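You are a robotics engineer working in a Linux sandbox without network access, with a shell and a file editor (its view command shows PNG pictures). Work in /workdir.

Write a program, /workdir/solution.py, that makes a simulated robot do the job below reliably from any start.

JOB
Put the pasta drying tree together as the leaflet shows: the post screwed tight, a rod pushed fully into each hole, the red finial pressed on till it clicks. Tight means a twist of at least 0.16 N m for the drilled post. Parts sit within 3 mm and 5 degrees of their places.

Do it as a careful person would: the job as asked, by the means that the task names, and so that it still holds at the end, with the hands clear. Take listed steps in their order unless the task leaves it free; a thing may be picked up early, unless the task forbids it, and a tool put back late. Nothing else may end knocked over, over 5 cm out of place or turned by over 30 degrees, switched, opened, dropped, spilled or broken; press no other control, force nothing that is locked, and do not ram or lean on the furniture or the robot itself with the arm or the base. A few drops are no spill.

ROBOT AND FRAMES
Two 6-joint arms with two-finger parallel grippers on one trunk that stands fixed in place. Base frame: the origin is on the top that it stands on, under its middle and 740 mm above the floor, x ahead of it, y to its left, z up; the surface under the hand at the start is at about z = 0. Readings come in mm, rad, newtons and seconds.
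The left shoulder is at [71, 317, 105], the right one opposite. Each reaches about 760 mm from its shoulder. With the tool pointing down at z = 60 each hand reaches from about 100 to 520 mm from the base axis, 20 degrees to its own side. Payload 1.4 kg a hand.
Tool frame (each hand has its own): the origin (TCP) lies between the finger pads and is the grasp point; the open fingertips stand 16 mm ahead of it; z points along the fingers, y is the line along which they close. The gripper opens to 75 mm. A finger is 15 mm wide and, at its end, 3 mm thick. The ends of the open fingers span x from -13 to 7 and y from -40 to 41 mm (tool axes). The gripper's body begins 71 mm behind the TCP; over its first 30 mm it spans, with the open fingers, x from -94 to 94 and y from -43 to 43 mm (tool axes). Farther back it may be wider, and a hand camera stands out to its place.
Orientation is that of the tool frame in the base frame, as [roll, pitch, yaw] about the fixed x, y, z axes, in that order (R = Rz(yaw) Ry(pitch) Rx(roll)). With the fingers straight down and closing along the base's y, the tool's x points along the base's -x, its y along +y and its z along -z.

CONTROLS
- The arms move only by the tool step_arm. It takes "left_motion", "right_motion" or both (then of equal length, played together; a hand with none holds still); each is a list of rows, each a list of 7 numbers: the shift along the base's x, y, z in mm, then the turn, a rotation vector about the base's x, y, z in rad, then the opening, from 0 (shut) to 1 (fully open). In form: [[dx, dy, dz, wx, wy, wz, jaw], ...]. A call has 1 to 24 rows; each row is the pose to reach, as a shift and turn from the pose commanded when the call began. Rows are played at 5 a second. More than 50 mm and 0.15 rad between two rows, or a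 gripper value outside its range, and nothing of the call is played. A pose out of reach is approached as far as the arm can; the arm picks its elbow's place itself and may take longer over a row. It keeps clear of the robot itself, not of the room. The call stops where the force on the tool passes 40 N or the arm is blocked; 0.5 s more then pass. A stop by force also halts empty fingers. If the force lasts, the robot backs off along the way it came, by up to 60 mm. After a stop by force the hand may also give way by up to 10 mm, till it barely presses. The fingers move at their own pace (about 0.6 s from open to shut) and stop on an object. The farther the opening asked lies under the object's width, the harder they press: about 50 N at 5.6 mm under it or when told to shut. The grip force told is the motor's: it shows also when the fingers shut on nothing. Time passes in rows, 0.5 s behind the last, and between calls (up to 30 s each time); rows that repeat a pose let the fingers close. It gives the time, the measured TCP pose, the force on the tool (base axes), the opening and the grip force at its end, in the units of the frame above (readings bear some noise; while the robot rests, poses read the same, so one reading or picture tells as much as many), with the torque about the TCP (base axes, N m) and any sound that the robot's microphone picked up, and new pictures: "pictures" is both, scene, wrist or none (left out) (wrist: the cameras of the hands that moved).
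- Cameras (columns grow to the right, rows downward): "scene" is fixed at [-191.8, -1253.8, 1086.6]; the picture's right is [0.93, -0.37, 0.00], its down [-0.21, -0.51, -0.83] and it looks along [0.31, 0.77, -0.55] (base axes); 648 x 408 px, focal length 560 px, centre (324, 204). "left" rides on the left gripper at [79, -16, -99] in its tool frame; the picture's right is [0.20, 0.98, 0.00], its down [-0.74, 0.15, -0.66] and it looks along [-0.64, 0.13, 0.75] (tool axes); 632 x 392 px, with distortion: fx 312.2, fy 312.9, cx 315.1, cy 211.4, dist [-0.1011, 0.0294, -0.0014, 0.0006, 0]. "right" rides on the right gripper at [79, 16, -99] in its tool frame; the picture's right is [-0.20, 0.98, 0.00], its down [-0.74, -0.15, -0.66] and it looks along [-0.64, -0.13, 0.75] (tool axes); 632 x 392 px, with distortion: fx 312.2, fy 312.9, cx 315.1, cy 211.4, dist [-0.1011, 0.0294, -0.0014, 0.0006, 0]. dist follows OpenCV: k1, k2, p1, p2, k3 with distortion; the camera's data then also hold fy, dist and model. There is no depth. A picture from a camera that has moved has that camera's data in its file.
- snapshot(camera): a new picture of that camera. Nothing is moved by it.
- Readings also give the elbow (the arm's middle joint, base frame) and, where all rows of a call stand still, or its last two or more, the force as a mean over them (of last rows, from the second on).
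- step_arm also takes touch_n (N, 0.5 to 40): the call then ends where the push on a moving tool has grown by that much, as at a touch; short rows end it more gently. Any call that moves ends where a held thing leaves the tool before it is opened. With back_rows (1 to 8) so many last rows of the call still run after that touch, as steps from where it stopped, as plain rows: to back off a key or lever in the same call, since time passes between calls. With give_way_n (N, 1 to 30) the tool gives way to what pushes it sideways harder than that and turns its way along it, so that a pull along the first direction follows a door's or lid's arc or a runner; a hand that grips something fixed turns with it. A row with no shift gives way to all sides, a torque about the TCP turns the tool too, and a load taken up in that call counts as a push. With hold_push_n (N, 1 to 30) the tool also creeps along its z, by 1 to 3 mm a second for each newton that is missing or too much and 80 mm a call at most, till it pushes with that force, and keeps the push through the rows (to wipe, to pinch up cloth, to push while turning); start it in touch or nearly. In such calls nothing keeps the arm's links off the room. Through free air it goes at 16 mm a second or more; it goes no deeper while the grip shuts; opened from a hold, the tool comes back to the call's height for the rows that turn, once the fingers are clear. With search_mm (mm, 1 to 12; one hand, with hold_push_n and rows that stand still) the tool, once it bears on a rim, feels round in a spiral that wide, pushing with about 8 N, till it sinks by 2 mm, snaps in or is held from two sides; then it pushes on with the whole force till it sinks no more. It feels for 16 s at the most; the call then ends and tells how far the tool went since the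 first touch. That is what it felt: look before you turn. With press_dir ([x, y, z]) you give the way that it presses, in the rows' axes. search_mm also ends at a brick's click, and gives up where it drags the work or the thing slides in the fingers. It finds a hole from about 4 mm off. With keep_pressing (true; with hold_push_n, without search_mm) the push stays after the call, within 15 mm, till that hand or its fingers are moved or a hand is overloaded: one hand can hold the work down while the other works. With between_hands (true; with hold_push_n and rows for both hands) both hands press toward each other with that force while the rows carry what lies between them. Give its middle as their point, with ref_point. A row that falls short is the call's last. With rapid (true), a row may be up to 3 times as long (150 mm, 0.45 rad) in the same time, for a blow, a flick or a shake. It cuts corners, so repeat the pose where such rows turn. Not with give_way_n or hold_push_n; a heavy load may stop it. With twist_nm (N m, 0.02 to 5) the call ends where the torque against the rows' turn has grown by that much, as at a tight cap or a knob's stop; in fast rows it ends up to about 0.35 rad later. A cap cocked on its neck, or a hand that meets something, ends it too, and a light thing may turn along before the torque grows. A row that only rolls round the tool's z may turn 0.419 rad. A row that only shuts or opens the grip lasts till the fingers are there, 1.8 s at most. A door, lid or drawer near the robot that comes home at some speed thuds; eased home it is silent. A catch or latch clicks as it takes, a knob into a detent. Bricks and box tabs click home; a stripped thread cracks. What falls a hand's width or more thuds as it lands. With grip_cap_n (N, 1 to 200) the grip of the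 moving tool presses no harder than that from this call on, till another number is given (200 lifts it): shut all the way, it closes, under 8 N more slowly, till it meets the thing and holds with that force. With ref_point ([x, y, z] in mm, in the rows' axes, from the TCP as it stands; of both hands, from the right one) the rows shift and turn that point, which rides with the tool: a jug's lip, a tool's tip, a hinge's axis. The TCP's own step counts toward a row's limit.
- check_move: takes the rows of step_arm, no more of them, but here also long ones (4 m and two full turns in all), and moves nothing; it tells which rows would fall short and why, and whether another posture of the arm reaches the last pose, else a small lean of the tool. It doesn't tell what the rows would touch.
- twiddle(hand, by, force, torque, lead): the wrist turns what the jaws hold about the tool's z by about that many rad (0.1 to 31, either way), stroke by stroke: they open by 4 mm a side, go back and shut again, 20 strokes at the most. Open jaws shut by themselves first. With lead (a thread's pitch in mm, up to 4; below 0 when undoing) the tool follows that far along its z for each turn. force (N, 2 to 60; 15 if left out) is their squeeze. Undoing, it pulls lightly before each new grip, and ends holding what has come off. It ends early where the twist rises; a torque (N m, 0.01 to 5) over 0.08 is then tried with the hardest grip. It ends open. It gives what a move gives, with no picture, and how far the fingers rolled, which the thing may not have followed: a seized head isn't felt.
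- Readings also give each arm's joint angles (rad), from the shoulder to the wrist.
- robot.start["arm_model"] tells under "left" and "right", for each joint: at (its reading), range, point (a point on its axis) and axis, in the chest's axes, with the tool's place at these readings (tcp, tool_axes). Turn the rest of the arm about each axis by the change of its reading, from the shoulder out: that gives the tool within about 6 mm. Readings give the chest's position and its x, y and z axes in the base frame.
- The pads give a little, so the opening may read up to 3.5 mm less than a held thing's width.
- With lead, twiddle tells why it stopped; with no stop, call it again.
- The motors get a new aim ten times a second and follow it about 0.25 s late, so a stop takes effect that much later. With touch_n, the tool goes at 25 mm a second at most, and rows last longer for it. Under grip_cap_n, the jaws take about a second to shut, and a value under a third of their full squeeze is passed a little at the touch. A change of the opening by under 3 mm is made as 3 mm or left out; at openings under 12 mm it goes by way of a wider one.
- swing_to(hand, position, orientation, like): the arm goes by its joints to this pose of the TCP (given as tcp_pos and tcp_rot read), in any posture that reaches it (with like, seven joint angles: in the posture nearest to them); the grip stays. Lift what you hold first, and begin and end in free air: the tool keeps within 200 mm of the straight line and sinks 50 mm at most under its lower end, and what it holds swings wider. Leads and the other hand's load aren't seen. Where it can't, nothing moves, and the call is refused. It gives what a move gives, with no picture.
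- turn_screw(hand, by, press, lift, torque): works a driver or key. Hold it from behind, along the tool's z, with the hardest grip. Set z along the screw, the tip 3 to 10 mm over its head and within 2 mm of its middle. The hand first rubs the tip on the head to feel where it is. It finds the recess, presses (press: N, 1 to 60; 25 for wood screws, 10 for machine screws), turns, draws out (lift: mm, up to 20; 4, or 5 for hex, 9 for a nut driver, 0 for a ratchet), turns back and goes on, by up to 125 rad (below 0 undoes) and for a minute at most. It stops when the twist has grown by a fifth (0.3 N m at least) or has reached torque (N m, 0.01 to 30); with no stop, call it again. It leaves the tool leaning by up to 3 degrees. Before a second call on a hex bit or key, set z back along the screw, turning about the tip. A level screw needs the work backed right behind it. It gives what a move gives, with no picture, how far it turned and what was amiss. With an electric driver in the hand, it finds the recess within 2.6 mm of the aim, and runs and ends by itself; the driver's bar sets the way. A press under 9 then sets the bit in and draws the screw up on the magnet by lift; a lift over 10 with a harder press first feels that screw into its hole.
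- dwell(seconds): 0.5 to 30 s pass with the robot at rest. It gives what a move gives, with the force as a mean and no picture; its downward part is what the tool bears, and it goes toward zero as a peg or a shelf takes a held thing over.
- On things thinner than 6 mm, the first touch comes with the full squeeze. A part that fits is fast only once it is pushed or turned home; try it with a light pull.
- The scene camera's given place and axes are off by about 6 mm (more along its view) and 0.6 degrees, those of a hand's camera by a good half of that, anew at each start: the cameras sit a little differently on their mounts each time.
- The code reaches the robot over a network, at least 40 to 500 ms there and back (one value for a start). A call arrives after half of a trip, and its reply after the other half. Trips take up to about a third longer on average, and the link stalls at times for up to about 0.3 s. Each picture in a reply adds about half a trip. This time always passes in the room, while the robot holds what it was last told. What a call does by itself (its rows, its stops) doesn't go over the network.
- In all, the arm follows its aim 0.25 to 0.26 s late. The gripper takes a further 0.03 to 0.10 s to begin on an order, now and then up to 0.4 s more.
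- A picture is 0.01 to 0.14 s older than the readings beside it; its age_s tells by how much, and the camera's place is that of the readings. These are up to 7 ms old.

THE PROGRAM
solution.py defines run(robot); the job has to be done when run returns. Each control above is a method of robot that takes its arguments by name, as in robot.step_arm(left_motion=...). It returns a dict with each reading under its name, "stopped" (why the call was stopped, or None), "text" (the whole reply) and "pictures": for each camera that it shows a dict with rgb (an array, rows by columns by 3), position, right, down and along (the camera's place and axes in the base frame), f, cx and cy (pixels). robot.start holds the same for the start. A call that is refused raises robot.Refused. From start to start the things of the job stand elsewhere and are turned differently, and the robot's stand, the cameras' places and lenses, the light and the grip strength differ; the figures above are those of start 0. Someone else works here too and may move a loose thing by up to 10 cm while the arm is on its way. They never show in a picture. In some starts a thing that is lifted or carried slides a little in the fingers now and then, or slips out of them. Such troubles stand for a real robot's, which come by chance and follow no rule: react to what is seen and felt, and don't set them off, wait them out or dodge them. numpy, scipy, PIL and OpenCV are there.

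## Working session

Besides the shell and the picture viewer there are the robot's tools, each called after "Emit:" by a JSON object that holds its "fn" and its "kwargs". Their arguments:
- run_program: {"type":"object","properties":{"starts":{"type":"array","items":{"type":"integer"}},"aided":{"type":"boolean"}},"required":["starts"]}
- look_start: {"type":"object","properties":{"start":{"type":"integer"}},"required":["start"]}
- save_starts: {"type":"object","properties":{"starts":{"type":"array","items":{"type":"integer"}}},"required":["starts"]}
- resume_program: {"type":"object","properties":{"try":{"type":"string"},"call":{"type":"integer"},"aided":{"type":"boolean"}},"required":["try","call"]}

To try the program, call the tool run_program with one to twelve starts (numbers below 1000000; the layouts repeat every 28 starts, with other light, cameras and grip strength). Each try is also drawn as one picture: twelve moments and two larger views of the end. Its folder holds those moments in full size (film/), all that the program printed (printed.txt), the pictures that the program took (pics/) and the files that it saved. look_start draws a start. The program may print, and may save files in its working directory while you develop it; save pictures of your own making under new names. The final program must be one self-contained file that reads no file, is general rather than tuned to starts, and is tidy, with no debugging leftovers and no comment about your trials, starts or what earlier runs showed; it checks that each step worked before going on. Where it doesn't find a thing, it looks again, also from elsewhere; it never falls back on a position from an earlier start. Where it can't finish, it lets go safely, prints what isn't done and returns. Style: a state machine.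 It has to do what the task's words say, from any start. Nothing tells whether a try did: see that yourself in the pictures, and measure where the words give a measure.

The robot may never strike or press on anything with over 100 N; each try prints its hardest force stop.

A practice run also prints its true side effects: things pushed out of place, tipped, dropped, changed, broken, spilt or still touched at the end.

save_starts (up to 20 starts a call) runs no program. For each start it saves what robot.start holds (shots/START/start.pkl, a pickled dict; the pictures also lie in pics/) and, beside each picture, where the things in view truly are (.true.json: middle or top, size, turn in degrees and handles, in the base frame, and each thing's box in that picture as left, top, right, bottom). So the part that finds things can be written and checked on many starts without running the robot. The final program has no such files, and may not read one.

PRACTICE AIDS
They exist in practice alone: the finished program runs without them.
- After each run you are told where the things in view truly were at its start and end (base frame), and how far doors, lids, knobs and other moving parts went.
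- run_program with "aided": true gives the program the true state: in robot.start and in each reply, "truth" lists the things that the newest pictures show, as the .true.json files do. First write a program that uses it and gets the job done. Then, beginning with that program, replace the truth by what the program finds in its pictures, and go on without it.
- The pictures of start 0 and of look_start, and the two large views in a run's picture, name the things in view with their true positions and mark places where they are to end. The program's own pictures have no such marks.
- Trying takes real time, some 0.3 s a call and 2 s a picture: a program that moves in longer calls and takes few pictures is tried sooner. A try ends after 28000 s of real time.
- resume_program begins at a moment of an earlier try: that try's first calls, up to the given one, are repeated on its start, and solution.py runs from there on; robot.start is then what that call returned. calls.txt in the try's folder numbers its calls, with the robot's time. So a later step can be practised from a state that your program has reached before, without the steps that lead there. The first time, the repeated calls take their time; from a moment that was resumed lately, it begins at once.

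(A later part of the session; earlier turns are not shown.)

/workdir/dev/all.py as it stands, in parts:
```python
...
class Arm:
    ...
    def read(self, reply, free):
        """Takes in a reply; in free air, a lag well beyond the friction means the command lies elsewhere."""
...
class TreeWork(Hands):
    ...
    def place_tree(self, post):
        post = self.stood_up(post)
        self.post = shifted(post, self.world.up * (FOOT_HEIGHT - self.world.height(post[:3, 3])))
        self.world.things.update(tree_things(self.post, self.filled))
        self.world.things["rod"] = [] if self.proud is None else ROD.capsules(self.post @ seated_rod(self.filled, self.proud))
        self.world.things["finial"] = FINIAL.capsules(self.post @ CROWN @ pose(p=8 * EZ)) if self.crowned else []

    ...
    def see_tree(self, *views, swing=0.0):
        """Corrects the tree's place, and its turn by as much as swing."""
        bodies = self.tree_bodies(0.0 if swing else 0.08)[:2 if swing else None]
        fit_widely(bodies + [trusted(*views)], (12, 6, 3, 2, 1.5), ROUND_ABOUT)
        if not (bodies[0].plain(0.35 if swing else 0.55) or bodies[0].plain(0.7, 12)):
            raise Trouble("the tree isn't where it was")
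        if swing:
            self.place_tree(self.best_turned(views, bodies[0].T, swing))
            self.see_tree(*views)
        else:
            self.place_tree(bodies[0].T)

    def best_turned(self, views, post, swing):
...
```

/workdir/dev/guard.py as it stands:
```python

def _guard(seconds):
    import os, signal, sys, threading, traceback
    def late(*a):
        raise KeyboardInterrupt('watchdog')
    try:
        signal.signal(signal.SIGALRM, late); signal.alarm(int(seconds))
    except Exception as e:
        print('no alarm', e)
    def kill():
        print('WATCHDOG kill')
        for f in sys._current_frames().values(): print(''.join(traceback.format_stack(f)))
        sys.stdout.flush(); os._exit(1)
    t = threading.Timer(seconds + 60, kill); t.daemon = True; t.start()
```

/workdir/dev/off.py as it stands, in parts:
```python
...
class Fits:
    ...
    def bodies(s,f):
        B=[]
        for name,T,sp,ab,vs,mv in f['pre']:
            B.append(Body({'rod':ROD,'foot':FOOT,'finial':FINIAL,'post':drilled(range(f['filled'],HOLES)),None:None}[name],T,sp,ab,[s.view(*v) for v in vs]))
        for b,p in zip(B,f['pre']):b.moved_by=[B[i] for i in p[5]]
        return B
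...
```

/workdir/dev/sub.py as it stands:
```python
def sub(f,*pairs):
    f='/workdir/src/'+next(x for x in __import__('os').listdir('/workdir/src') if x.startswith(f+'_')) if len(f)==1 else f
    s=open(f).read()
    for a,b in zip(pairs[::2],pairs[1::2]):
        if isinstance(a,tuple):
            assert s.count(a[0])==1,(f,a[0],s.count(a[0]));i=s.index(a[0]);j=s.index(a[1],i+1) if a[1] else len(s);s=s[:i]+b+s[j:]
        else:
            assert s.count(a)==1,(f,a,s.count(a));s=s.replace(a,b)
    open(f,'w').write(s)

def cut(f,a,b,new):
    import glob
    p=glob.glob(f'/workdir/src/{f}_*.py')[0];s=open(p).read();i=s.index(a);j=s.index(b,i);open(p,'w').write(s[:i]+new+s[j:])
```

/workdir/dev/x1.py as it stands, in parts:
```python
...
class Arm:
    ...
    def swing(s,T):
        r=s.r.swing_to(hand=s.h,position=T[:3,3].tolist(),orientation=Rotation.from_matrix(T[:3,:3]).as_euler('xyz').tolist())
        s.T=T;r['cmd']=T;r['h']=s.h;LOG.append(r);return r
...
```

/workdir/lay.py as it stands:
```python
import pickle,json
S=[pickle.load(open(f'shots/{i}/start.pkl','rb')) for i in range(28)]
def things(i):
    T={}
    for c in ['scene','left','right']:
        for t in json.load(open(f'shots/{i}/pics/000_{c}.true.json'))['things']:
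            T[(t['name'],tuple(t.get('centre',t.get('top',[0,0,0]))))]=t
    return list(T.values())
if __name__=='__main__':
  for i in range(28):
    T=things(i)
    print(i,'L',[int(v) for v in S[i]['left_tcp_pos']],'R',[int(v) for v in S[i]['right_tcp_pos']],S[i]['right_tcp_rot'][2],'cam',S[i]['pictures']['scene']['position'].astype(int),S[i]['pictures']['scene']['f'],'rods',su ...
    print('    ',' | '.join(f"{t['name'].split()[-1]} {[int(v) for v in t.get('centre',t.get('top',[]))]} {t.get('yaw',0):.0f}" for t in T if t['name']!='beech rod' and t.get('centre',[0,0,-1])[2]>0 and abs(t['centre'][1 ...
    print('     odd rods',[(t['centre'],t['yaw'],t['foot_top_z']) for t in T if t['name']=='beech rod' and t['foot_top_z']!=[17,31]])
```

```bash
cd /workdir && cat src/i_job.py | head -c 29000
```

```text
# -------------------------------------------------------------------- the job

SITE_NEAR, SITE_FAR = np.array([325.0, 100.0]), np.array([370.0, 170.0])
THREAD_TURN, FREE_DEPTH, MOST_SLANT, PATIENCE, MOST_STEPS = 1100 * DEG, 4.0, 1.1 * DEG, 9, 400


def foot_capsules(T):
    return [moved_capsule(T, capsule([x, -y, -12], [x, y, -12], 12))
            for x, y in (FOOT_RADIUS - 10) * ring(20)[:10, :2]]


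class Job(TreeWork):
    """The state machine: each state is a method that returns the next state."""

    def __init__(self, robot):
        super().__init__(robot)
        self.foot = self.site = self.finial = self.around = self.entry = self.needed = None
        self.rods, self.last_seen = [], np.array([330.0, 0, 0])
        self.standing = self.retightened = self.heard = self.clicked = False
        self.screwed = self.allowed = 0.0
        self.setbacks, self.reaches = collections.Counter(), collections.Counter()

    def neighbours(self):
        things = [c for rod in self.rods for c in ROD.capsules(rod)] + foot_capsules(self.post if self.standing else self.foot)
        return things + ([] if self.finial is None else FINIAL.capsules(self.finial))

    def downward(self, T):
        """The way around a lying cylinder that points down."""
        return heading(-self.world.up @ T[:3, :3])

    def best_rods(self, views):
        rods = sorted(find_rods(views), key=lambda rod: -rod.share)
        return [rod.T for rod in rods[:HOLES - self.filled]]

    def refind_foot(self, views, near):
        self.foot = (find_foot(views, near) or self.search(lambda more: find_foot(more, near), near)).T

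    def survey(self):
        shots = survey(self.rig)
        sightings, spots = calibrate({hand: arm.model for hand, arm in self.arms.items()}, shots)
        if sightings.min() < 100:
            raise Trouble("the cameras show too little to measure the arms by")
        self.rig.take(self.rig.reply)
        views, world = [shot[3] for shot in shots], self.world
        world.up = upright(views)
        self.foot = (find_foot(views) or self.search(find_foot, self.last_seen)).T
        world.base = self.foot[:3, 3] - FOOT_HEIGHT * world.up
        world.clutter = clutter_spheres(spots, world.height(spots))
        post, ball = find_lying_post(views), find_ball(views)
        self.post, self.finial, self.rods = post and post.T, ball and ball.T, self.best_rods(views)
        #: say('  found', post is not None, ball is not None, len(self.rods), sightings)
        return self.fetch_post

    def next_task(self):
        """The state that follows from how far the job has come."""
        if not self.standing:
            return self.set_post if self.carrier(POST) else self.fetch_post
        if not self.tight:
            return self.screw_post
        if self.filled < HOLES:
            return self.turn_tree if self.proud is None else self.check_rod
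        if not self.retightened:
            return self.retighten
        if not self.crowned:
            return self.pass_finial if self.carrier(FINIAL) else self.fetch_finial
        return self.finish if self.clicked else self.press_finial

    # The post

    def fetch_post(self):
        if self.post is None:
            self.post = self.search(find_lying_post, self.last_seen).T
        T, self.post, self.last_seen = self.post, None, apply(self.post, EZ * 150)
        self.world.things["loose post"] = POST.capsules(T)
        grasps = [Grasp(abs(along - 150) / 60 + abs(lean) + abs(pitch - 0.1),
                        crosswise(along, self.downward(T) + lean, pitch, 0), -65 * EZ, POST_JAW)
                  for along in (120, 150, 180) for lean in (0, -0.3, 0.3, -0.6, 0.6) for pitch in (-0.1, 0.1, 0.3, 0.5)]
        plans = [(self.plan_pick(hand, POST, T, grasps, self.neighbours()), hand) for hand in HANDS]
        plans = [(grasp.cost + abs(norm(self.foot[:3, 3] - ARM_BASE[hand]) - 430) / 150, grasp, hand) for grasp, hand in plans if grasp]
        if not plans:
            raise Trouble("the post is out of reach")
        _, grasp, hand = min(plans, key=lambda plan: plan[0])
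        self.pick(hand, Body(BARE_POST, T, [3, 3, 3, 0.02, 0.02, 0.1], EZ * 150), POST, grasp)
        return self.set_post

    def set_post(self):
        """Stands the post on the foot's stud."""
        hand, world, up = self.carrier(POST), self.world, self.world.up
        arm = self.arms[hand]

        def over(height, turn):
            return pose(frame_along(up) @ rot(EZ * turn), self.foot[:3, 3] + up * height) @ inv(arm.grip)

        def ease(turn):
            T = over(0, turn)
            paths = [world.approach(hand, T, back, 10, 0.1, held=NOTHING, other=NOTHING, floor=25)
                     for back in (45 * up @ T[:3, :3], POST_BACK)]
            return sum(-9 if path is None else slack(path).min() - 0.3 * abs(path[0, 4]) for path in paths)

        def watch(athwart):
            return self.look_at(OTHER[hand], np.vstack([apply(self.foot, 70 * ring(6)), self.foot[:3, 3] + 130 * up]), 230,
                                lambda o: 2 * abs(elevation(o) - 0.5) + 1.5 * abs(unit(o[:2]) @ unit(athwart[:2])))

        def measure():
            post, foot = self.in_hand(hand), Body(FOOT, self.foot, [5, 5, 2.5, 0.005, 0.005, 0])
            views, high = [self.look(OTHER[hand])], (post.T - foot.T)[:3, 3] @ up > STUD_LENGTH + 12
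            if high:
                views.append(watch(views[0].eye - foot.T[:3, 3]))
            else:
                post.spread[2] = foot.spread[2] = 0.2
            fit_widely([foot, post, trusted(self.look(hand))] + [loose(view) for view in views], (12, 8, 4, 2, 1.5), ROUND_ABOUT)
            if not foot.plain(0.5):
                self.refind_foot(views, self.foot[:3, 3])
                raise Trouble("the foot isn't where it was")
            if not post.plain():
                raise Trouble("the post isn't seen in the hand")
            grip = inv(arm.pose) @ post.T
            if high:
                arm.carry(POST, grip)
                self.foot = pose(self.foot[:3, :3], foot.T[:3, 3])
            #: V > 1 and say('   post', high, post.T[:3, 3], foot.T[:3, 3], *[t[1] for t in last_true(self, 'post', 'foot')])
            self.post = pose(self.stood_up(post.T)[:3, :3], foot.T[:3, 3])
            return shifted(self.post, up * STUD_LENGTH) @ inv(grip), up, grip[:3, 3]

        self.stand_aside(OTHER[hand])
        self.go(hand, world.reach(hand, over(40, max(np.arange(0, 360, 10) * DEG, key=ease))), floor=35)
        watch(arm.pose[:3, 1])
        self.enter(hand, measure, (4.5, 4.5, 4.5))
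        self.standing, self.screwed = True, 0.0
        self.place_tree(self.post)
        self.leave(hand, Grasp(0, None, POST_BACK, POST_JAW))
        self.holder = nearer_hand(self.post[:3, 3])
        self.pusher, mirror = OTHER[self.holder], [1, SIDE[self.holder]]
        self.site = np.clip(self.post[:2, 3] * mirror, SITE_NEAR, SITE_FAR) * mirror
        return self.screw_post

    def to_site(self, most):
        """A step of at most this length towards the place where both arms can work on the tree."""
        away = np.r_[self.site - self.post[:2, 3], 0]
        return unit(away) * min(norm(away), most)

    def screw_post(self):
        """Turns the post till it drags the pressed-down foot round, which takes well over the twist asked for.

        If glare hides the foot's grain, it turns far longer than the thread is."""
        hand, (turn, (height, yaw, pitch)) = self.best_stroke(np.pi, self.to_site(12))
        self.stand_aside(hand)
        self.withdraw(OTHER[hand])
        for share in (0.65, 0.5, 0.35, 0.2):
            poses = [on_post(self.post, height, yaw - turn * (0.5 + t), pitch) for t in np.linspace(-share, share, 8)]
            watch = self.watching_place(OTHER[hand], poses, apply(self.post, FOOT_RADIUS * ring(8)), 250,
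                                        lambda o: 2 * abs(elevation(o) - 0.7), ["post"])
            if watch is not None:
                break
        self.go(OTHER[hand], watch, OPEN)
        view = self.look(OTHER[hand])
        grain, press = None, 3.0
        for _ in range(30):
            post, foot = self.see_tree(view)
            before, grain = grain, foot_grain(view, foot.T, POST.capsules(post.T))
            if before is not None:
                dragged, match = grain_turn(before, grain)
                self.screwed += turn - dragged
                #: (V > 1 or dragged > 0.2) and say('  screwed', self.screwed / DEG, dragged / DEG, 'gap', (post.T - foot.T)[:3, 3] @ self.world.up, *[t[1:3] for t in last_true(self, 'post', 'foot')])
                unseen = match < 0.5 and self.screwed > 2 * THREAD_TURN
                if unseen or dragged > 25 * DEG and (self.screwed > THREAD_TURN or press > 10):
                    self.tight = True
                    return self.find_tree
                press = press + 4 if dragged > 25 * DEG else 0.0 if self.screwed > 1.6 * THREAD_TURN else press
            turn, place = self.plan_stroke(hand, np.pi, self.to_site(12), True) or (0, None)
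            if not turn:
                raise Trouble("no room to turn the post")
            self.stroke(hand, (turn, place), press, self.to_site(12))
            view = self.look(OTHER[hand])
        raise Trouble("the post doesn't get tight")

    def find_tree(self):
        """Looks at the tree afresh, to learn where it stands and how it is turned. Till then the arms keep well off it."""
        for hand in HANDS:
            self.stand_aside(hand)
        self.world.things["rods"] = [wide_berth(self.post)]
        near = heading(ARM_BASE[self.pusher] - self.post[:3, 3]) + self.world.random.normal(0, 0.15)
        views = [self.look_at(self.pusher, apply(self.post, [EZ * 0, EZ * POST_LENGTH]), 330,
                              lambda o: 2 * angle(o, level(near + side) + 0.5 * EZ), ["post", "rods"]) for side in (-0.5, 0.5)]
        self.refind_foot(views, self.post[:3, 3])
        self.post, self.last_seen = pose(self.post[:3, :3], self.foot[:3, 3]), self.foot[:3, 3]
        if not self.tight and vote(views, apply(self.post, np.outer(range(60, 260, 10), EZ)), stained).mean() < 0.25:
            self.standing, self.post, self.world.things = False, None, {}
        else:
            self.see_tree(*views, swing=np.pi * self.tight)
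        return self.next_task()

    # The rods

    def turn_tree(self):
        """Slides and turns the tree till the next hole faces a way in which the arms are strong."""
        grip = inv(lengthwise(0).T)
        phases = SIDE[self.pusher] * np.arange(60, 140, 4) * DEG - self.filled * HOLE_STEP
        forces = [self.plan_push(pose(rot(EZ * phase), np.r_[self.site, self.post[2, 3]]), grip)[0] for phase in phases]
        goal = phases[ndimage.gaussian_filter1d(forces, 2.5, mode="constant").argmax()]
        for strokes in range(8):
            left = (heading(self.post[:3, 0]) - goal + 0.5) % (2 * np.pi) - 0.5
            away = self.to_site(40)
            #: V > 1 and say('  left', left / DEG, away, max(forces), *[t[1:3] for t in last_true(self, 'post', 'foot')])
            if abs(left) < 0.08 and norm(away) < 14:
                break
            self.shift_tree(left, away)
        for hand in HANDS:
            self.withdraw(hand)
        return self.find_tree if strokes > 2 else self.pass_rod if self.carrier(ROD) else self.fetch_rod

    def fetch_rod(self):
        if not self.rods:
            self.rods = self.search(self.best_rods, self.last_seen)
        plans, rods = [], self.rods
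        for (i, T), hand in itertools.product(enumerate(rods), HANDS):
            grasps = [Grasp(abs(along) / 30 + 1.5 * abs(lean) + abs(pitch),
                            end @ crosswise(along, self.downward(T @ end) + lean, pitch, 7.5), -60 * EZ, ROD_JAW)
                      for end in (np.eye(4), FLIP) for along in (0, -20, 20, -55, 55)
                      for lean in (0, -0.2, 0.2, -0.4, 0.4) for pitch in (0, -0.25, 0.25, -0.5, 0.5)]
            self.rods = rods[:i] + rods[i + 1:]
            grasp = self.plan_pick(hand, ROD, T, grasps, self.neighbours())
            if grasp:
                plans.append((grasp.cost + 0.5 * (hand == self.pusher) + norm((T - self.post)[:3, 3]) / 1000, T, self.rods, hand, grasp))
        if not plans:
            self.rods = []
            self.setback("no rod is within reach")
            self.shift_tree(1.5, self.to_site(40))
            return self.fetch_rod
        _, T, self.rods, hand, grasp = min(plans, key=lambda plan: plan[0])
        self.last_seen = T[:3, 3]
        self.pick(hand, Body(ROD, T, [4, 1.5, 4, 0.01, 0.04, 0]), ROD, grasp)
        return self.turn_tree if self.setbacks[self.stage()] else self.pass_rod

    def pass_over(self, giver, offer, then):
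        meeting = self.plan_meeting(giver, offer)
        if meeting is None:
            return self.grip_afresh
        self.hand_over(giver, *meeting)
        return then

    def pass_rod(self):
        """Passes the rod from hand to hand till the pusher has it lengthwise."""
        giver, random = self.carrier(ROD), self.world.random
        for grip in self.arms[giver].grip @ [np.eye(4), FLIP]:
            if giver == self.pusher and fit_to_push(grip):
                self.arms[giver].carry(ROD, grip)
                return self.hold_post

        def offer():
            end = FLIP if random.random() < 0.5 else np.eye(4)
            if giver == self.holder or random.random() < 0.5:
                grasp = lengthwise(random.uniform(0, 2 * np.pi))
            else:
                T = crosswise(random.choice([-60, 60]), random.uniform(0, 2 * np.pi), random.uniform(-0.5, 0.5), 4)
                grasp = Grasp(0.0, T, -50 * EZ, ROD_JAW)
            return grasp._replace(T=end @ grasp.T, cost=0.5 * abs((grip @ end @ grasp.T)[1, 1]))

        return self.pass_over(giver, offer, self.pass_rod)

    def hold_post(self):
        grip = self.arms[self.pusher].grip if self.proud is None else inv(lengthwise(0, LONG_TAIL).T)
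        self.allowed, place, self.around = self.plan_push(self.post, grip)
        #: V > 1 and say('  plan', self.allowed, np.array(place or 0), self.around, 'hole', heading((self.post @ hole_frame(self.filled))[:3, 2]) / DEG)
        if not self.allowed:
            raise Trouble("the next hole is out of reach")
        palm = self.world.body(self.holder, ik(self.holder, on_post(self.post, *place)), POST_JAW, NOTHING)
        if self.world.gaps(self.pusher, self.arms[self.pusher].q, other=palm, things={}, floor=0) < 25:
            self.stand_aside(self.pusher)
        self.grip_post(self.holder, *place)
        return self.start_rod if self.proud is None else self.regrip_rod

    def rod_grip(self, hand, view):
        """The pose in tool axes of the rod that a hand holds lengthwise."""
        arm = self.arms[hand]
        arm.carry(ROD, rod_swing(view, arm.pose, rod_ends(arm.grip)[0]) @ arm.grip)
        rod = self.in_hand(hand)
        fit_together([rod, trusted(view)], (16, 7, 3, 1.5))
        grip = inv(arm.pose) @ rod.T
        if not (rod.plain(0.5) and fit_to_push(grip)):
            arm.carry(ROD, grip)
            raise Trouble("the rod has turned in the fingers")
        return grip

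    def start_rod(self):
        """Sets the rod's tip into the mouth of the next hole."""
        hand, k = self.pusher, self.filled
        arm, grips, gaping = self.arms[hand], [], []
        ready = seated_rod(k, HOLE_DEPTH) @ pose(rot(EZ * self.around))

        def measure():
            view, bodies = self.look(hand), self.tree_bodies(0.03)
            if hand not in self.rig.touching:
                grips.append(self.rod_grip(hand, view))
            camera = trusted(view)
            camera.views[0].screens = view.screens + ROD.capsules(arm.pose @ grips[-1])
            fit_together(bodies + [camera], (10, 6, 3, 2, 1.5, 1))
            if not bodies[0].plain():
                raise Trouble("the next hole isn't seen")
            gaping.append(gapes(view, bodies[0].T @ hole_frame(k)))
            #: V > 2 and say('   tip in tool', rod_ends(grips[-1])[0], 'hole', apply(bodies[0].T, hole_mouth(k)), heading((bodies[0].T @ hole_frame(k))[:3, 2]) / DEG)
            return bodies[0].T @ ready @ inv(grips[-1]), (bodies[0].T @ ready)[:3, 2], rod_ends(grips[-1])[0]

        self.go(hand, self.world.reach(hand, self.post @ ready @ pose(p=25 * EZ) @ inv(arm.grip), 0.02), floor=35)
        aligned, out, tip = self.enter(hand, measure, (2.0, 1.2, 0.3))
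        if gaping[-1]:
            raise Trouble("the rod's tip is beside the hole")
        self.entry = aligned[:3, :3], out, tip, FREE_DEPTH
        return self.push_rod

    def regrip_rod(self):
        """Takes a fresh grip on a rod that sticks half way, with its end close to the palm."""
        hand, grasp = self.pusher, lengthwise(self.around, LONG_TAIL)
        grasp = grasp._replace(back=grasp.back * 0.95)
        T = self.post @ seated_rod(self.filled, self.proud)
        self.go(hand, self.world.reach(hand, T @ grasp.T @ pose(p=grasp.back), 0.0), grasp.jaw, floor=35)
        seated = self.see_rod(self.look(hand))[1]
        T = T if seated is None else seated @ pose(p=self.proud * EZ)
        self.close_on(hand, ROD, T @ grasp.T, grasp)
        tool = self.arms[hand].pose
        self.entry = tool[:3, :3], T[:3, 2], apply(inv(tool), rod_ends(T)[0]), HOLE_DEPTH - self.proud
        self.needed += 5
        return self.push_rod

    def push_rod(self):
        """Twists the rod to and fro and pushes it against the holder, harder and harder till it moves and then till it stops."""
        pusher, holder = self.arms[self.pusher], self.arms[self.holder]
        axes, out, tip, first = self.entry
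        held, point = holder.q, apply(inv(holder.pose) @ pusher.pose, tip)
        axes, out = holder.pose[:3, :3].T @ axes, out @ holder.pose[:3, :3]
        force, depth, sliding = 8.0, first, None if self.proud is None else self.needed

        def pushes(push, twist=0.0):
            twisted, way = rot(out * twist) @ axes, holder.pose[:3, :3] @ out
            q = ik(self.pusher, holder.pose @ pose(twisted, point - out * (depth - first) - twisted @ tip))
            if q is None:
                raise Trouble("the rod is out of reach")
            return {self.pusher: (q, -way * push, tip), self.holder: (held, way * push * HOLDER_SHARE, point)}

        for _ in range(30):
            self.rig.jiggle([pushes(force if row in (4, 8) else min(force, self.allowed), side * ROD_TWIST)
                             for row, side in enumerate((0, 0, 1, 1, -1, -1, 1, 1, -1, -1, 0))])
            tool = inv(holder.pose) @ pusher.pose
            astray = norm(across(tool[:3, 3] + axes @ tip - point, out))
            #: LOG.append('%.0f:%.0f' % (force, first + (point - apply(tool, tip)) @ out) + ('(%.0f)' % astray) * int(astray > 4))
            if astray > 15:
                break
            before, depth = depth, first + (point - apply(tool, tip)) @ out
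            if sliding or depth > first + 7:
                sliding, self.proud, pusher.grasp = sliding or force, max(HOLE_DEPTH - depth, 0), lengthwise(0, LONG_TAIL)
                self.needed = sliding
                pusher.carry()
            utmost = min(1.4 * self.allowed, HARDEST_HEAVE) if sliding else self.allowed
            home = depth > HOLE_DEPTH - 4 and depth - before < 2.5 and force >= sliding + 3
            if home or depth > HOLE_DEPTH + 6 or depth - before < 0.5 and force >= utmost:
                break
            if depth - before < 7:
                force = min(force + 3, utmost)
        #: say('  push', *LOG, 'H', (holder.pose - fk(self.holder, held))[:3, 3]); LOG.clear()
        if not sliding:
            self.rig.lean(pushes(3.0))
            raise Trouble("the rod doesn't go in")
        self.rig.relax(*HANDS)
        self.let_go(self.pusher)
        self.withdraw(self.pusher)
        self.let_go(self.holder)
        return self.check_rod

    def see_rod(self, view):
        """Fits the tree with the rod that sticks in the next hole.

        Returns the post's pose, the rod's as if it were home, and how far it stands out; None for what doesn't show."""
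        bodies, halfway = self.tree_bodies(), 14.0
        rod = Body(ROD_SIDES, self.post @ seated_rod(self.filled, halfway), [0.3, 0.3, 0, 0.03, 0.03, 0], -EZ * 74, carrier=bodies[0])
        fit_together(bodies + [rod, trusted(view)], (12, 6, 3, 2, 1.5))
        if not bodies[0].plain(0.5):
            raise Trouble("the tree isn't where it was")
        if gapes(view, bodies[0].T @ hole_frame(self.filled)):
            return bodies[0].T, None, None
        screens = view.screens + [c for body in bodies for c in body.part.capsules(body.T)]
        points, normal, offset, distinct = end_offsets(view, rod.T, 20, screens)
        slides, proud = np.arange(-60, 61), None
        if rod.plain(0.4, 10) and (distinct > 0.5).any():
            moves = (view.project(points[0] + np.outer(slides, rod.T[:3, 2])) - view.project(points[0])) @ normal[0]
            proud = halfway + np.interp(offset[0], moves, slides)
        return bodies[0].T, backed(rod.T, halfway), proud

    def look_across(self, rod, rise):
        return self.look_at(self.pusher, apply(rod, np.outer([-80, 75, 90, 105], EZ)), 200,
                            lambda o: 3 * abs(o @ rod[:3, 2]) + 2 * abs(elevation(o) - rise), ["rod", "post"])

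    def check_rod(self):
        """Looks from the side at how far the rod stands out, till two looks, or one and the push, agree on whether it is home."""
        self.place_tree(self.post)
        T = self.post @ seated_rod(self.filled, self.proud)
        told, misses = [self.proud], 0
        for rise in (0.9, 0.4, 1.3, 0.7, 1.1):
            post, seated, proud = self.see_rod(self.look_across(T, rise))
            misses += seated is None
            if misses > 1:
                self.proud, self.rods, self.last_seen = None, [], T[:3, 3]
                raise Trouble("the rod has fallen from its hole")
            told += [] if proud is None or proud < -3.5 else [proud]
            home = np.array(told) < 3.2
            if max(home.sum(), (~home).sum()) > 1 + misses:
                break
        else:
            raise Trouble("the rod's end isn't seen")
        #: say('  rod', _n(self.rig), self.filled, 'needed', self.needed, 'of', self.allowed, 'proud', np.array(told), rise, [round(norm(np.array(t[1])[:2] - p[1][:2]) - 74, 1) for t in last_true(self, 'rod') for p in last_true(self, 'post') if abs(t[1][2] - 136 - 18 * self.filled) < 8])
        if home.mean() > 0.5:
            self.filled, self.proud = self.filled + 1, None
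        else:
            self.proud = np.median(told)
            self.setback("the rod stands out")
        self.place_tree(post)
        return self.level_rod if self.proud is None else self.hold_post

    def level_rod(self):
        """A rod has some play in its hole. If it has come to rest aslant, the fingertips pinch its end where that belongs."""
        hand, grasp, slants = self.pusher, lengthwise(self.around, 6), []
        T = self.post @ seated_rod(self.filled - 1)
        for rise in (0.1, 0.3):
            bodies = self.tree_bodies()
            fit_together(bodies + [trusted(self.look_across(T, rise))], (12, 6, 3, 2, 1.5))
            slants.append(bodies[-1].T[:3, 2] @ bodies[0].T[:3, 2])
            #: say('  slant %.1f %.2f' % (74 * slants[-1], bodies[-1].share), *[t[1][2] - 118 - 18 * self.filled for t in last_true(self, 'rod') if abs(t[1][2] - 118 - 18 * self.filled) < 8])
            if not (bodies[0].plain() and bodies[-1].plain(0.7)) or slants[-1] * np.sign(slants[0]) < MOST_SLANT:
                return self.next_task()
        aslant = T @ turned(np.eye(4), rot(-EX * np.mean(slants)), -EZ * 70)
        self.go(hand, self.world.reach(hand, T @ grasp.T @ pose(p=grasp.back), 0.02), grasp.jaw, floor=35)
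        rod = fit([self.look(hand)], ROD, aslant, [2, 4, 2, 0, 0, 0], (10, 6, 3, 2))
        #: say('  pinch', _n(self.rig), rod.share, (rod.T - aslant)[:3, 3])
        if rod.plain():
            self.arms[hand].grasp, self.arms[hand].bias = grasp, np.zeros(6)
            self.rig.creep(hand, shifted(T, (rod.T - aslant)[:3, 3]) @ grasp.T, T[:3, 2], np.zeros(3))
            self.rig.set_jaw(hand, ROD.width)
            self.let_go(hand)
            #: self.withdraw(hand); self.look(hand); say('  after', *[t[1][2] - 118 - 18 * self.filled for t in last_true(self, 'rod') if abs(t[1][2] - 118 - 18 * self.filled) < 8])
        return self.next_task()

    def retighten(self):
        """Drags the pressed-down foot round once more, in case the work on the rods has eased the thread."""
        hand, plan = self.best_stroke(0.6, np.zeros(3))
        self.stand_aside(OTHER[hand])
        self.stroke(hand, plan, 3.0, np.zeros(3))
        self.retightened = True
        self.see_tree(self.look(hand), swing=0.5)
        return self.find_tree

    # The finial

    def fetch_finial(self):
        world = self.world
        if self.finial is None:
            self.finial = self.search(find_ball, self.last_seen).T
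        centre, self.finial = self.finial[:3, 3], None
        hand, self.last_seen = min(HANDS, key=lambda h: norm(centre - ARM_BASE[h]) + 250 * self.reaches[h]), centre
        self.reaches[hand] += 1
        self.stand_aside(OTHER[hand])
        near = heading(ARM_BASE[hand] - centre) + world.random.normal(0, 0.2)
        ways = [level(near + side) + 0.55 * EZ for side in (-1.3, 0, 1.3)] + [EZ]
        views = [self.look_at(hand, centre + 20 * ring(4), 150, lambda o: 3 * angle(o, way)) for way in ways]
        ball = find_ball(views)
        if ball is None:
            raise Trouble("the finial isn't where it was")
        cameras = [loose(view) for view in views[:-1]] + [trusted(views[-1])]
        fit_together([ball] + cameras, (4, 3, 2))
        T = with_collar([camera.views[0] for camera in cameras], ball.T[:3, 3]).T
        #: say('  finial', T[:3, 3], 'tilt', angle(T[:3, 2], world.up) / DEG, last_true(self, 'finial'))
        grasps, direct = [], self.crowning_pitches(hand)
        for pitch in PITCHES:
            detour = (pitch not in direct) * min(1 + 2 * abs(wrap(pitch - GIVING_PITCH)), 2 + 2 * abs(pitch - UPRIGHT_PITCH))
            for around, skew in itertools.product(np.arange(0, 360, 6) * DEG, np.r_[0, 0, 0, np.arange(-5, 6) * 0.3]):
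                grasp = on_finial(*world.random.uniform(-3, 3, 2) * DEG + [around, pitch], skew)
                x, y, z = world.up @ (T @ grasp.T)[:3, :3]
                if z < -0.6 and abs(y) < 0.3:
                    grasps.append(grasp._replace(cost=detour + abs(x + 0.45) + 3 * abs(y) + 5 * abs(skew)))
        grasp = self.plan_pick(hand, FINIAL, T, grasps, self.neighbours())
        if grasp is None:
            if self.post[1, 3] * SIDE[hand] > 90:
                self.shift_tree(0.2, -45 * SIDE[hand] * EY)
            raise Trouble("the finial is out of reach")
        self.reaches.clear()
        self.pick(hand, Body(FINIAL, T, [2, 2, 2, 0, 0, 0]), FINIAL, grasp)
        return self.pass_finial if abs(grasp.T[2, 1]) < 0.4 else self.grip_afresh

    def pass_finial(self):
        """Passes the finial from hand to hand till one has it by a grip with which it can set it on.

        Such a grip is best taken from a hand that holds it from below."""
        giver, random = self.carrier(FINIAL), self.world.random
        if self.plan_crown(giver, self.arms[giver].grip) is not None:
            return self.set_finial
        pitches = np.r_[self.crowning_pitches(OTHER[giver]), GIVING_PITCH + np.linspace(-0.25, 0.25, 4)]

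        def offer():
            pitch = random.choice(pitches)
            return on_finial(random.choice([-1, 1]) * random.normal(np.pi / 2, 0.2), pitch)._replace(cost=3.0 * (pitch < -1))

        return self.pass_over(giver, offer, self.pass_finial)

    def set_finial(self):
        """Sets the finial on the post's peg. Its place in the hand is measured while the post doesn't hide it.

        One camera tells distance poorly, so later tries aim a little nearer or farther."""
        hand, up = self.carrier(FINIAL), self.world.up
        arm, top, tries = self.arms[hand], EZ * (POST_LENGTH + PEG_LENGTH), collections.deque([-5, 0, 2.5, -2.5, 5])

        def measure():
            finial, bodies = self.in_hand(hand), self.tree_bodies()
            above = (finial.T[:3, 3] - apply(self.post, top)) @ up - COLLAR_END
            if above > 15:
                fit_widely([finial, trusted(self.look(hand))], (6, 3, 2, 1.5, 1), 4 * ring(6) @ frame_along(arm.pose[:3, 1]).T)
                if not finial.plain():
                    raise Trouble("the finial isn't seen in the hand")
                arm.carry(FINIAL, inv(arm.pose) @ finial.T)
                self.slide(hand, shifted(arm.pose, (10 - above) * up))
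                tries.rotate(-1)
            fit_widely(bodies + [trusted(self.look(hand))], (10, 6, 3, 2, 1.5, 1), np.outer([-6, 6],
```

```bash
cd /workdir && cat src/i_job.py | tail -c +29001
```

```text
 up))
            if not bodies[0].plain(0.6, 12):
                raise Trouble("the post's top isn't seen")
            end, axes = apply(arm.grip, -EZ * COLLAR_END), turn_onto((arm.pose @ arm.grip)[:3, 2], up) @ arm.pose[:3, :3]
            #: V > 1 and say('   finial', tries[0], end, angle(finial.T[:3, 2], up) / DEG, *[t[1:] for t in last_true(self, 'finial', 'post')])
            return pose(axes, apply(bodies[0].T, top) + tries[0] * np.cross(axes[:, 1], up) - axes @ end), up, end

        self.stand_aside(OTHER[hand])
        self.go(hand, self.world.reach(hand, shifted(self.plan_crown(hand, arm.grip), 40 * up)))
        self.enter(hand, measure, (5.0, 4.0, 3.0))
        self.crowned = True
        self.leave(hand, Grasp(0, None, 10 * up @ arm.pose[:3, :3] - 40 * EZ, FINIAL_JAW))
        self.withdraw(hand)
        return self.press_finial

    def see_finial(self, hand):
        """The finial's pose on the peg as this hand sees it, and how far it is from home."""
        bodies = self.tree_bodies()
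        finial = Body(FINIAL, self.post @ CROWN @ pose(p=4 * EZ), [1, 1, 6, 0.05, 0.05, 0], carrier=bodies[0])
        fit_together([finial, trusted(self.look(hand)), loose(self.look(OTHER[hand]))] + bodies, (10, 6, 3, 2, 1.5, 1))
        if bodies[0].plain(0.55) and vote([self.look(OTHER[hand])], apply(finial.T, 8 * ring(8)), red).mean() < 0.2:
            self.crowned, self.last_seen = False, self.post[:3, 3]
        if not (self.crowned and finial.plain() and bodies[0].plain(0.55)):
            raise Trouble("the finial isn't seen on the post")
        #: say('   gap', (inv(bodies[0].T @ CROWN) @ finial.T)[:3, 3], last_true(self, 'finial', 'post'))
        return finial.T, (inv(bodies[0].T @ CROWN) @ finial.T)[2, 3]

    def press_finial(self):
        """Presses on the finial with shut fingertips, harder and harder till it clicks."""
        self.place_tree(self.post)
        up, top = self.world.up, apply(self.post @ CROWN, EZ * (BALL_TOP + 4))
        most, hand, axes, tip = self.plan_press(top)
        #: say('   press', most, hand, tip)
        arm = self.arms[hand]
        self.stand_aside(OTHER[hand])
        self.go(hand, self.world.reach(hand, pose(axes, top + 25 * up - axes @ tip)), 0.0)
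        poses = [shifted(arm.pose, -depth * up) for depth in (0, 70, 140)]
        self.go(OTHER[hand], self.watching_place(OTHER[hand], poses, top - np.outer([0, 35, 70], up), 230,
                                                 lambda o: 2 * abs(elevation(o) - 0.1), ["post", "finial"]), OPEN, False)
        top = apply(self.see_finial(hand)[0], EZ * BALL_TOP)
        arm.bias = np.zeros(6)
        self.rig.creep(hand, pose(axes, top + 3 * up - axes @ tip), up, tip)
        self.rig.touching.add(hand)
        arm.grasp = Grasp(0, None, 25 * up @ axes, 0.0)
        self.rig.press(hand, -4 * up, [-3 * up], tip)
        for force in most * np.r_[np.linspace(0.3, 1, 6), 1.2, 1.4, 1.6]:
            q = ik(hand, pose(axes, top + up * ((apply(arm.pose, tip) - top) @ up) - axes @ tip))
            try:
                self.rig.jiggle([{hand: (q, -push * up, tip)} for push in (force, min(force, most))])
            finally:
                self.heard |= any(sound in self.rig.reply["text"] for sound in ("snap", "click"))
            #: say('   press', force, apply(arm.pose, tip) - top, extra(self.rig.reply))
            if self.heard:
                break
        self.rig.relax(hand)
        self.withdraw(hand)
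        gap = self.see_finial(hand)[1]
        self.clicked, self.heard = gap < (2.5 if self.heard else 0.3), False
        if not self.clicked:
            raise Trouble("the finial doesn't click home")
        return self.finish

    # Trouble and the end

    def setback(self, why):
        print(f"Trouble: {why}.")
        #: say('  TROUBLE', _n(self.rig), why, [(f.name, f.lineno) for f in traceback.extract_tb(getattr(why, '__traceback__', None))][1:])
        self.setbacks[self.stage()] += 1

    def stage(self):
        return self.standing, self.tight, self.filled, self.crowned

    def step(self, state):
        try:
            state = state()
        except (Trouble, self.rig.robot.Refused) as trouble:
            self.setback(trouble)
            state = self.recover
        return self.give_up if state and self.setbacks[self.stage()] > PATIENCE else state

    def free_hands(self):
        """Eases off, lets go of what isn't carried and backs away."""
        if self.rig.touching:
            self.rig.relax(*self.rig.touching)
        for hand in (self.pusher, self.holder):
            arm = self.arms[hand]
            if arm.part and not arm.holds(arm.part):
                self.last_seen = arm.pose[:3, 3]
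                self.post = None if arm.part is POST else self.post
                arm.carry()
            if arm.grasp and not arm.part:
                self.let_go(hand)
            self.withdraw(hand)
        self.rig.touching.clear()

    def put_back(self):
        for hand, arm in self.arms.items():
            if arm.part:
                self.post = self.post if self.standing else None
                self.lay_down(hand, self.neighbours() + ([wide_berth(self.post, 75)] if self.standing else []))
                self.last_seen = arm.pose[:3, 3]

    def grip_afresh(self):
        self.setback("the grip is of no use")
        self.put_back()
        return self.next_task()

    def recover(self):
        self.free_hands()
        for hand in HANDS:
            self.rig.shake_down(hand)
        if self.setbacks[self.stage()] == 4:
            self.put_back()
        return self.survey if self.foot is None else self.find_tree if self.standing else self.next_task()

    def finish(self):
        for hand in HANDS:
            self.stand_aside(hand)
        print("The tree is put together.")

    def give_up(self):
        with contextlib.suppress(Trouble, self.rig.robot.Refused):
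            self.free_hands()
        with contextlib.suppress(Trouble, self.rig.robot.Refused):
            self.put_back()
        for hand in HANDS:
            with contextlib.suppress(Trouble, self.rig.robot.Refused):
                self.stand_aside(hand)
        undone = [("the post isn't screwed tight", not self.tight), (f"{HOLES - self.filled} rods aren't in", self.filled < HOLES),
                  ("the finial isn't pressed on", not self.clicked), ("the hands may not be clear", self.clicked)]
        print("Not done: " + "; ".join(text for text, true in undone if true) + ".")


def run(robot):
    job = Job(robot)
    state = job.survey
    for _ in range(MOST_STEPS):
        state = job.step(state)
        if state is None:
            return
    job.give_up()
```

```bash
cd /workdir && python3 - <<'E'
exec(open('dev/sub.py').read())
sub('h', '''        """Corrects the tree's place, and its turn by as much as swing."""''', '''        """Corrects the tree's place, and its turn by as much as swing. Returns the fitted bodies."""''',
'''            self.see_tree(*views)
        else:
            self.place_tree(bodies[0].T)
''', '''            return self.see_tree(*views)
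        self.place_tree(bodies[0].T)
        return bodies
''')
E
cat dry; (time timeout 500 ./dry 4 5) 2>&1 | tail -40
```

```text
#!/bin/bash
cd /workdir; export OMP_NUM_THREADS=1; echo "$@" | tr ' ' '\n' | timeout 570 xargs -P2 -n1 python3 dev/dry.py 2>&1 | uniq -c | sed 's/^ *//' | cut -c1-220
4    ! start_rod 0 the rod has turned in the fingers [('start_rod', 2408), ('enter', 21), ('measure', 2397), ('rod_grip', 2385)]
1 Not done: 9 rods aren't in; the finial isn't pressed on.
1 4 FAIL [] pass -1 back 0 find 4 sim 631 cpu 15
4    ! start_rod 0 the rod has turned in the fingers [('start_rod', 2408), ('enter', 21), ('measure', 2397), ('rod_grip', 2385)]
1 Not done: 9 rods aren't in; the finial isn't pressed on.
1 5 FAIL [] pass -1 back 0 find 5 sim 660 cpu 16

real	0m16.984s
user	0m31.682s
sys	0m0.887s
```

```bash
cd /workdir && cat dev/dry.py; grep -n "def rod_swing" -A22 src/e_vision.py
```

```text
__name__='x';exec(open('/workdir/dev/mock.py').read())
import lay,traceback
class Dry(Mock):
    def __init__(s,start):s.start=s.last=start;s.i=s.n=0;s.cmd={};s.t=0;s.part=None
    def step_arm(s,**a):
        r=Mock.step_arm(s,**a);s.t+=0.9+0.2*max(len(v) for v in a.values());r['stopped']=None;r['text']='click'
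        for h in HANDS:
            if r[h+'_grip_width']==0:r[h+'_grip_width']=W.get(h,0)
        return r
W={};MOST_SLANT=-1
def fit_together(bodies,reaches):
    for b in bodies:b.share,b.count=1,100
_co=Hands.close_on
def co(s,h,part,*a):W[h]=part.width;_co(s,h,part,*a)
Hands.close_on=co
def look(s,h,margin=3):
    s.robot.t+=.5;v=copy.copy(V0);v.place(s.arms[h].pose@s.arms[h].model.mount);return v
Rig.look=look;Rig.jiggle=Rig.lean=Rig.press=lambda *a:None
_aim=Arm.aim_for;Arm.aim_for=lambda s,q,way,push=None:q-s.model.error(q,way,s.load(q))+STICTION*way
def enter(s,h,measure,sunk):
    told=mouth,out,end=measure();s.rig.creep(h,shifted(mouth,4*out),out,end);s.slide(h,shifted(mouth,-(sunk[0]+2)*out));s.rig.touching.add(h);a=s.arms[h];a.grasp=Grasp(0,None,25*out@a.pose[:3,:3],a.width+25);return told
Hands.enter=enter
def push_rod(s):
    a=s.arms[s.pusher];s.slide(s.pusher,shifted(a.pose,-s.entry[1]*(28 if s.proud is None else s.proud)));again=s.proud is None and s.filled==i%9;s.proud=6*again;s.needed=17;a.grasp=lengthwise(0,LONG_TAIL);a.carry();A.append(int(s.allowed))
    s.let_go(s.pusher);s.withdraw(s.pusher);s.let_go(s.holder);return s.check_rod
Job.push_rod=push_rod
Job.see_rod=lambda s,v:(s.post,s.post@seated_rod(s.filled),s.proud);Job.see_finial=lambda s,h:(s.post@CROWN,0)
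grain_turn=lambda a,b:(1.0*(J.screwed>1400*DEG),1);foot_grain=lambda *a:0
find_foot=lambda v,n=0:Body(FOOT,pose(p=J.post[:3,3]),1);find_ball=lambda v:Body(BALL,FIN,1);with_collar=lambda v,c:Body(BALL,FIN,1)
find_lying_post=lambda v:Body(POST,P0,1)
hole_contrast=lambda *a:0;vote=lambda *a:np.ones(3);rod_contrast=lambda v,p,w:(np.zeros(p.shape[:-1]),0)
Job.best_rods=lambda s,v:[pose(frame_along(EX),[330,-SIDE[s.holder]*200,24])]
def setback(s,why):
    print('   !',st.__name__,s.filled,why,[(f.name,f.lineno) for f in traceback.extract_tb(getattr(why,'__traceback__',None))][1:]) if str(why) not in('the rod stands out','injected') else 0;s.setbacks[s.stage()]+=1 if 'injected' in str(why) else 3
Job.setback=setback
TR=os.environ.get('TR');N=collections.Counter()
if TR:
    def enter2(s,h,*a):
        k=s.arms[h].part.name,s.filled;N[k]+=1
        if N[k]<5 and k[1] in(0,7,9):raise Trouble('injected')
        return enter(s,h,*a)
    Hands.enter=enter2;_ld=Hands.lay_down
    def ld(s,h,av):
        p=s.arms[h].part.name;_ld(s,h,av);print('laid',p,h,s.arms[h].pose[:3,3].round(),'foot',s.foot[:3,3].round(),'vac',capsule_gaps(s.arms[h].pose[None,:3,3]*[1,1,0]+[0,0,20],s.vacated).round())
    Hands.lay_down=ld;_rf=Job.refind_foot
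    def rf(s,V,near):
        if s.carrier(FINIAL) or s.carrier(ROD):print('  views',[(int(norm(v.eye-near-EZ*140)),int(100*v.sees(v.project(near+np.outer(range(0,280,20),EZ))).mean())) for v in V])
        _rf(s,V,near)
    Job.refind_foot=rf
for i in map(int,sys.argv[1:]):
    T=lay.things(i%28);g=lambda n:[t for t in T if n in t['name'] and 'board' not in t['name']];V0=View(lay.S[i%28]['pictures']['left'],np.eye(4))
    J=Job(Dry(lay.S[i%28]));J.rig.play({h:J.rig.rows(h,[HOME]) for h in HANDS});t0=time.time();A=[]
    J.foot=pose(p=np.r_[g('foot')[0]['centre'][:2],24]);p=g('post')[0];z=level((p['yaw']+90)*DEG);J.post=pose(frame_along(z)@rot(EZ*i),p['centre']-143.5*z)
    J.rods=[pose(frame_along(level(t['yaw']*DEG)),t['centre']) for t in g('rod')]
    f=(g('finial') or [dict(centre=[480,300,26],yaw=0,tilt=0)])[0];FIN=pose(rot(EZ*(f['yaw']*DEG+i//28))@rot(EY*DEG*[f.get('tilt',0),101,180][i//28]),f['centre']);J.finial=FIN;print(FIN) if os.environ.get('V') else 0
    P0=J.post;st=J.fetch_post;C=collections.Counter()
    try:
        for n in range(200):
            C[st.__name__]+=1;st=J.step(st)
            if i>=28 and st==J.fetch_rod:J.filled=9;J.place_tree(J.post@pose(rot(-EZ*8*HOLE_STEP)));J.rods=[];st=J.retighten
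            if st is None:break
    except Exception:traceback.print_exc()
    print(i,'done' if C['finish'] else 'FAIL',A,'pass',C['pass_finial']-1,'back',C['grip_afresh'],'find',C['find_tree'],'sim',int(J.rig.robot.t),'cpu',int(time.time()-t0),flush=True)
230:def rod_swing(view, tool, tip):
231-    """How a rod that is held lengthwise has plainly turned between the pads: its tip is the first edge along it."""
232-    pitches = np.arange(-0.42, 0.3, 0.004)
233-    spots = np.array([apply(tool @ pose(rot(EY * pitch)), tip + 5 * EX + np.outer(range(-2, 3), EY)) for pitch in pitches])
234-    colour = np.log(view.sample(view.project(spots)).mean(1) + 25)
235-    slope, near = norm(ndimage.gaussian_filter1d(colour, 1.5, 0, 1, mode="nearest"), axis=1), abs(pitches) < 0.08
236-    edges = (slope > np.where(near, 0.055, 0.12)) & (pitches + np.arctan2(tip[0], tip[2]) > -0.3)
237-    return pose(rot(EY * (pitches * edges * ~near)[edges.argmax()]))
238-
239-
240-class Body:
241-    """Something whose pose is to be fitted: a part, or a hand with its views.
242-
243-    spread is how far off T may be, or how far it may have slipped on its carrier: shifts and turns about
244-    a point, in its own axes. A pinched rod's sides lie where the holding hand's camera expects them.
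245-    After the fit, share and count tell how many of its edge points agree."""
246-
247-    def __init__(self, part, T, spread, about=(0, 0, 0), views=(), carrier=None, pinched=False):
248-        self.part, self.T, self.about, self.pinched = part, T, np.asarray(about, float), pinched
249-        self.spread = np.maximum(np.broadcast_to(spread, 6), 1e-5)
250-        self.views = [copy.copy(view) for view in views]
251-        self.moved_by = [self] + (carrier.moved_by if carrier else [])
252-        self.share, self.count = 0.0, 0
```

```bash
cd /workdir && sed -i 's/^W={};MOST_SLANT=-1/W={};MOST_SLANT=-1;rod_swing=lambda *a:np.eye(4);gapes=lambda *a:False/' dev/dry.py && (time timeout 500 ./dry 4 5) 2>&1 | tail -40
```

```text
1 The tree is put together.
1 5 done [28, 28, 27, 26, 26, 26, 26, 26, 26, 28] pass 2 back 0 find 3 sim 1421 cpu 42
1 The tree is put together.
1 4 done [28, 28, 28, 28, 28, 28, 28, 28, 28, 28] pass 2 back 0 find 2 sim 1424 cpu 45

real	0m45.590s
user	1m25.837s
sys	0m1.944s
```

```bash
cd /workdir && (TR=1 timeout 500 ./dry 2 3) 2>&1 | tail -30; python3 build.py dev/job.py 6000 V=2 MOST_SLANT=0.011; tail -30 solution.py
```

```text
1 laid post left [221. -44.  70.] foot [363. 230.  24.] vac [2.]
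1   views [(459, 100), (406, 100)]
1   views [(457, 100), (426, 100)]
1   views [(476, 100), (439, 100)]
1 laid rod right [ 428. -112.  138.] foot [360. 168.  24.] vac [69.]
1   views [(416, 100), (452, 100)]
1   views [(441, 100), (454, 100)]
1   views [(433, 100), (432, 100)]
1 laid rod right [ 428. -213.  117.] foot [363. 170.  24.] vac [17.]
1   views [(349, 100), (352, 100)]
1   views [(382, 100), (364, 100)]
1   views [(377, 100), (341, 100)]
1 laid finial right [ 326. -202.   89.] foot [363. 170.  24.] vac [-2.]
1 The tree is put together.
1 3 done [28, 28, 28, 26, 26, 26, 26, 26, 26, 28] pass 6 back 0 find 15 sim 2277 cpu 73
1 laid post right [ 393. -263.   75.] foot [280. -91.  24.] vac [-2.]
1   views [(402, 100), (417, 100)]
1   views [(444, 100), (406, 100)]
1   views [(420, 100), (415, 100)]
1 laid rod left [445. 168. 161.] foot [ 320. -105.   24.] vac [421.]
1   views [(450, 100), (414, 100)]
1   views [(424, 100), (427, 100)]
1   views [(418, 100), (425, 100)]
1 laid rod left [333. 301. 129.] foot [ 325. -100.   24.] vac [5.]
1   views [(409, 100), (374, 100)]
1   views [(420, 100), (361, 100)]
1   views [(370, 100), (402, 100)]
1 laid finial left [273. 255.  91.] foot [ 323. -100.   24.] vac [-1.]
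1 The tree is put together.
1 2 done [28, 28, 28, 28, 28, 28, 28, 28, 27, 28] pass 8 back 0 find 14 sim 2251 cpu 73
Rig.look = _look2
_wrap(Rig, 'creep', lambda s, r, hand, T, out, point: V > 2 and say('   creep', _n(s), apply(s.arms[hand].pose, point) - apply(T, point)))
_wrap(TreeWork, 'stroke', lambda s, r, hand, plan, *a, **k: V > 1 + (not s.tight) and say('  stroke', _n(s.rig), hand, np.r_[plan[0], plan[1]] * [1 / DEG, 1, 1 / DEG, 1]))
_wrap(Hands, 'close_on', lambda s, r, hand, part, T, g: V > 2 and say('   closed', _n(s.rig), hand, part.name, s.arms[hand].width, (inv(T) @ s.arms[hand].pose)[:3, 3]))
def last_true(J, *names):
    r = next((r for k, _, r in J.rig.robot.log[::-1] if k == 'snapshot'), {})
    return [(t['name'][-4:], t['centre'], t.get('yaw'), t.get('tilt')) for t in r.get('truth', []) if any(n in t['name'] for n in names) and 'board' not in t['name']]
def experiment(robot, J):
    if J is None: J = Job(robot); J.state = 'survey'
    _J.append(J); J.state = FIRST or J.state
    try:
        for i in range(600):
            if J.state is None or (STOP and i and STOP(J)): break
            t = time.process_time(); name = J.state
            nxt = J.step(getattr(J, name)) if hasattr(J, 'step') else getattr(J, name)()
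            J.state = nxt and nxt.__name__
            if SKIP_RODS and J.state == 'turn_tree': J.state = 'press_finial' if J.crowned else 'pass_finial' if J.carrier(FINIAL) else 'fetch_finial'
            keep('cp_%d_%s' % (_n(J.rig), J.state), J); say('>', name, _n(J.rig), 't%d' % J.rig.reply['time'], 'r%d' % (time.time() - robot.t0))
    finally:
        pickle.dump((FITS, VIEWS), open('fits.pkl', 'wb'))
V = 2
V=2
MOST_SLANT=0.011

STATE=None
def run(robot):
    _guard(6000);robot=Rec(robot);robot.first=0
    try: experiment(robot, thaw(base64.b64decode(STATE),robot) if STATE else None)
    except BaseException as e: say('EXC',robot.first+len(robot.log)-1,repr(e),[(f.name,f.lineno) for f in traceback.extract_tb(e.__traceback__)][1:])
    finally: robot.save()
```

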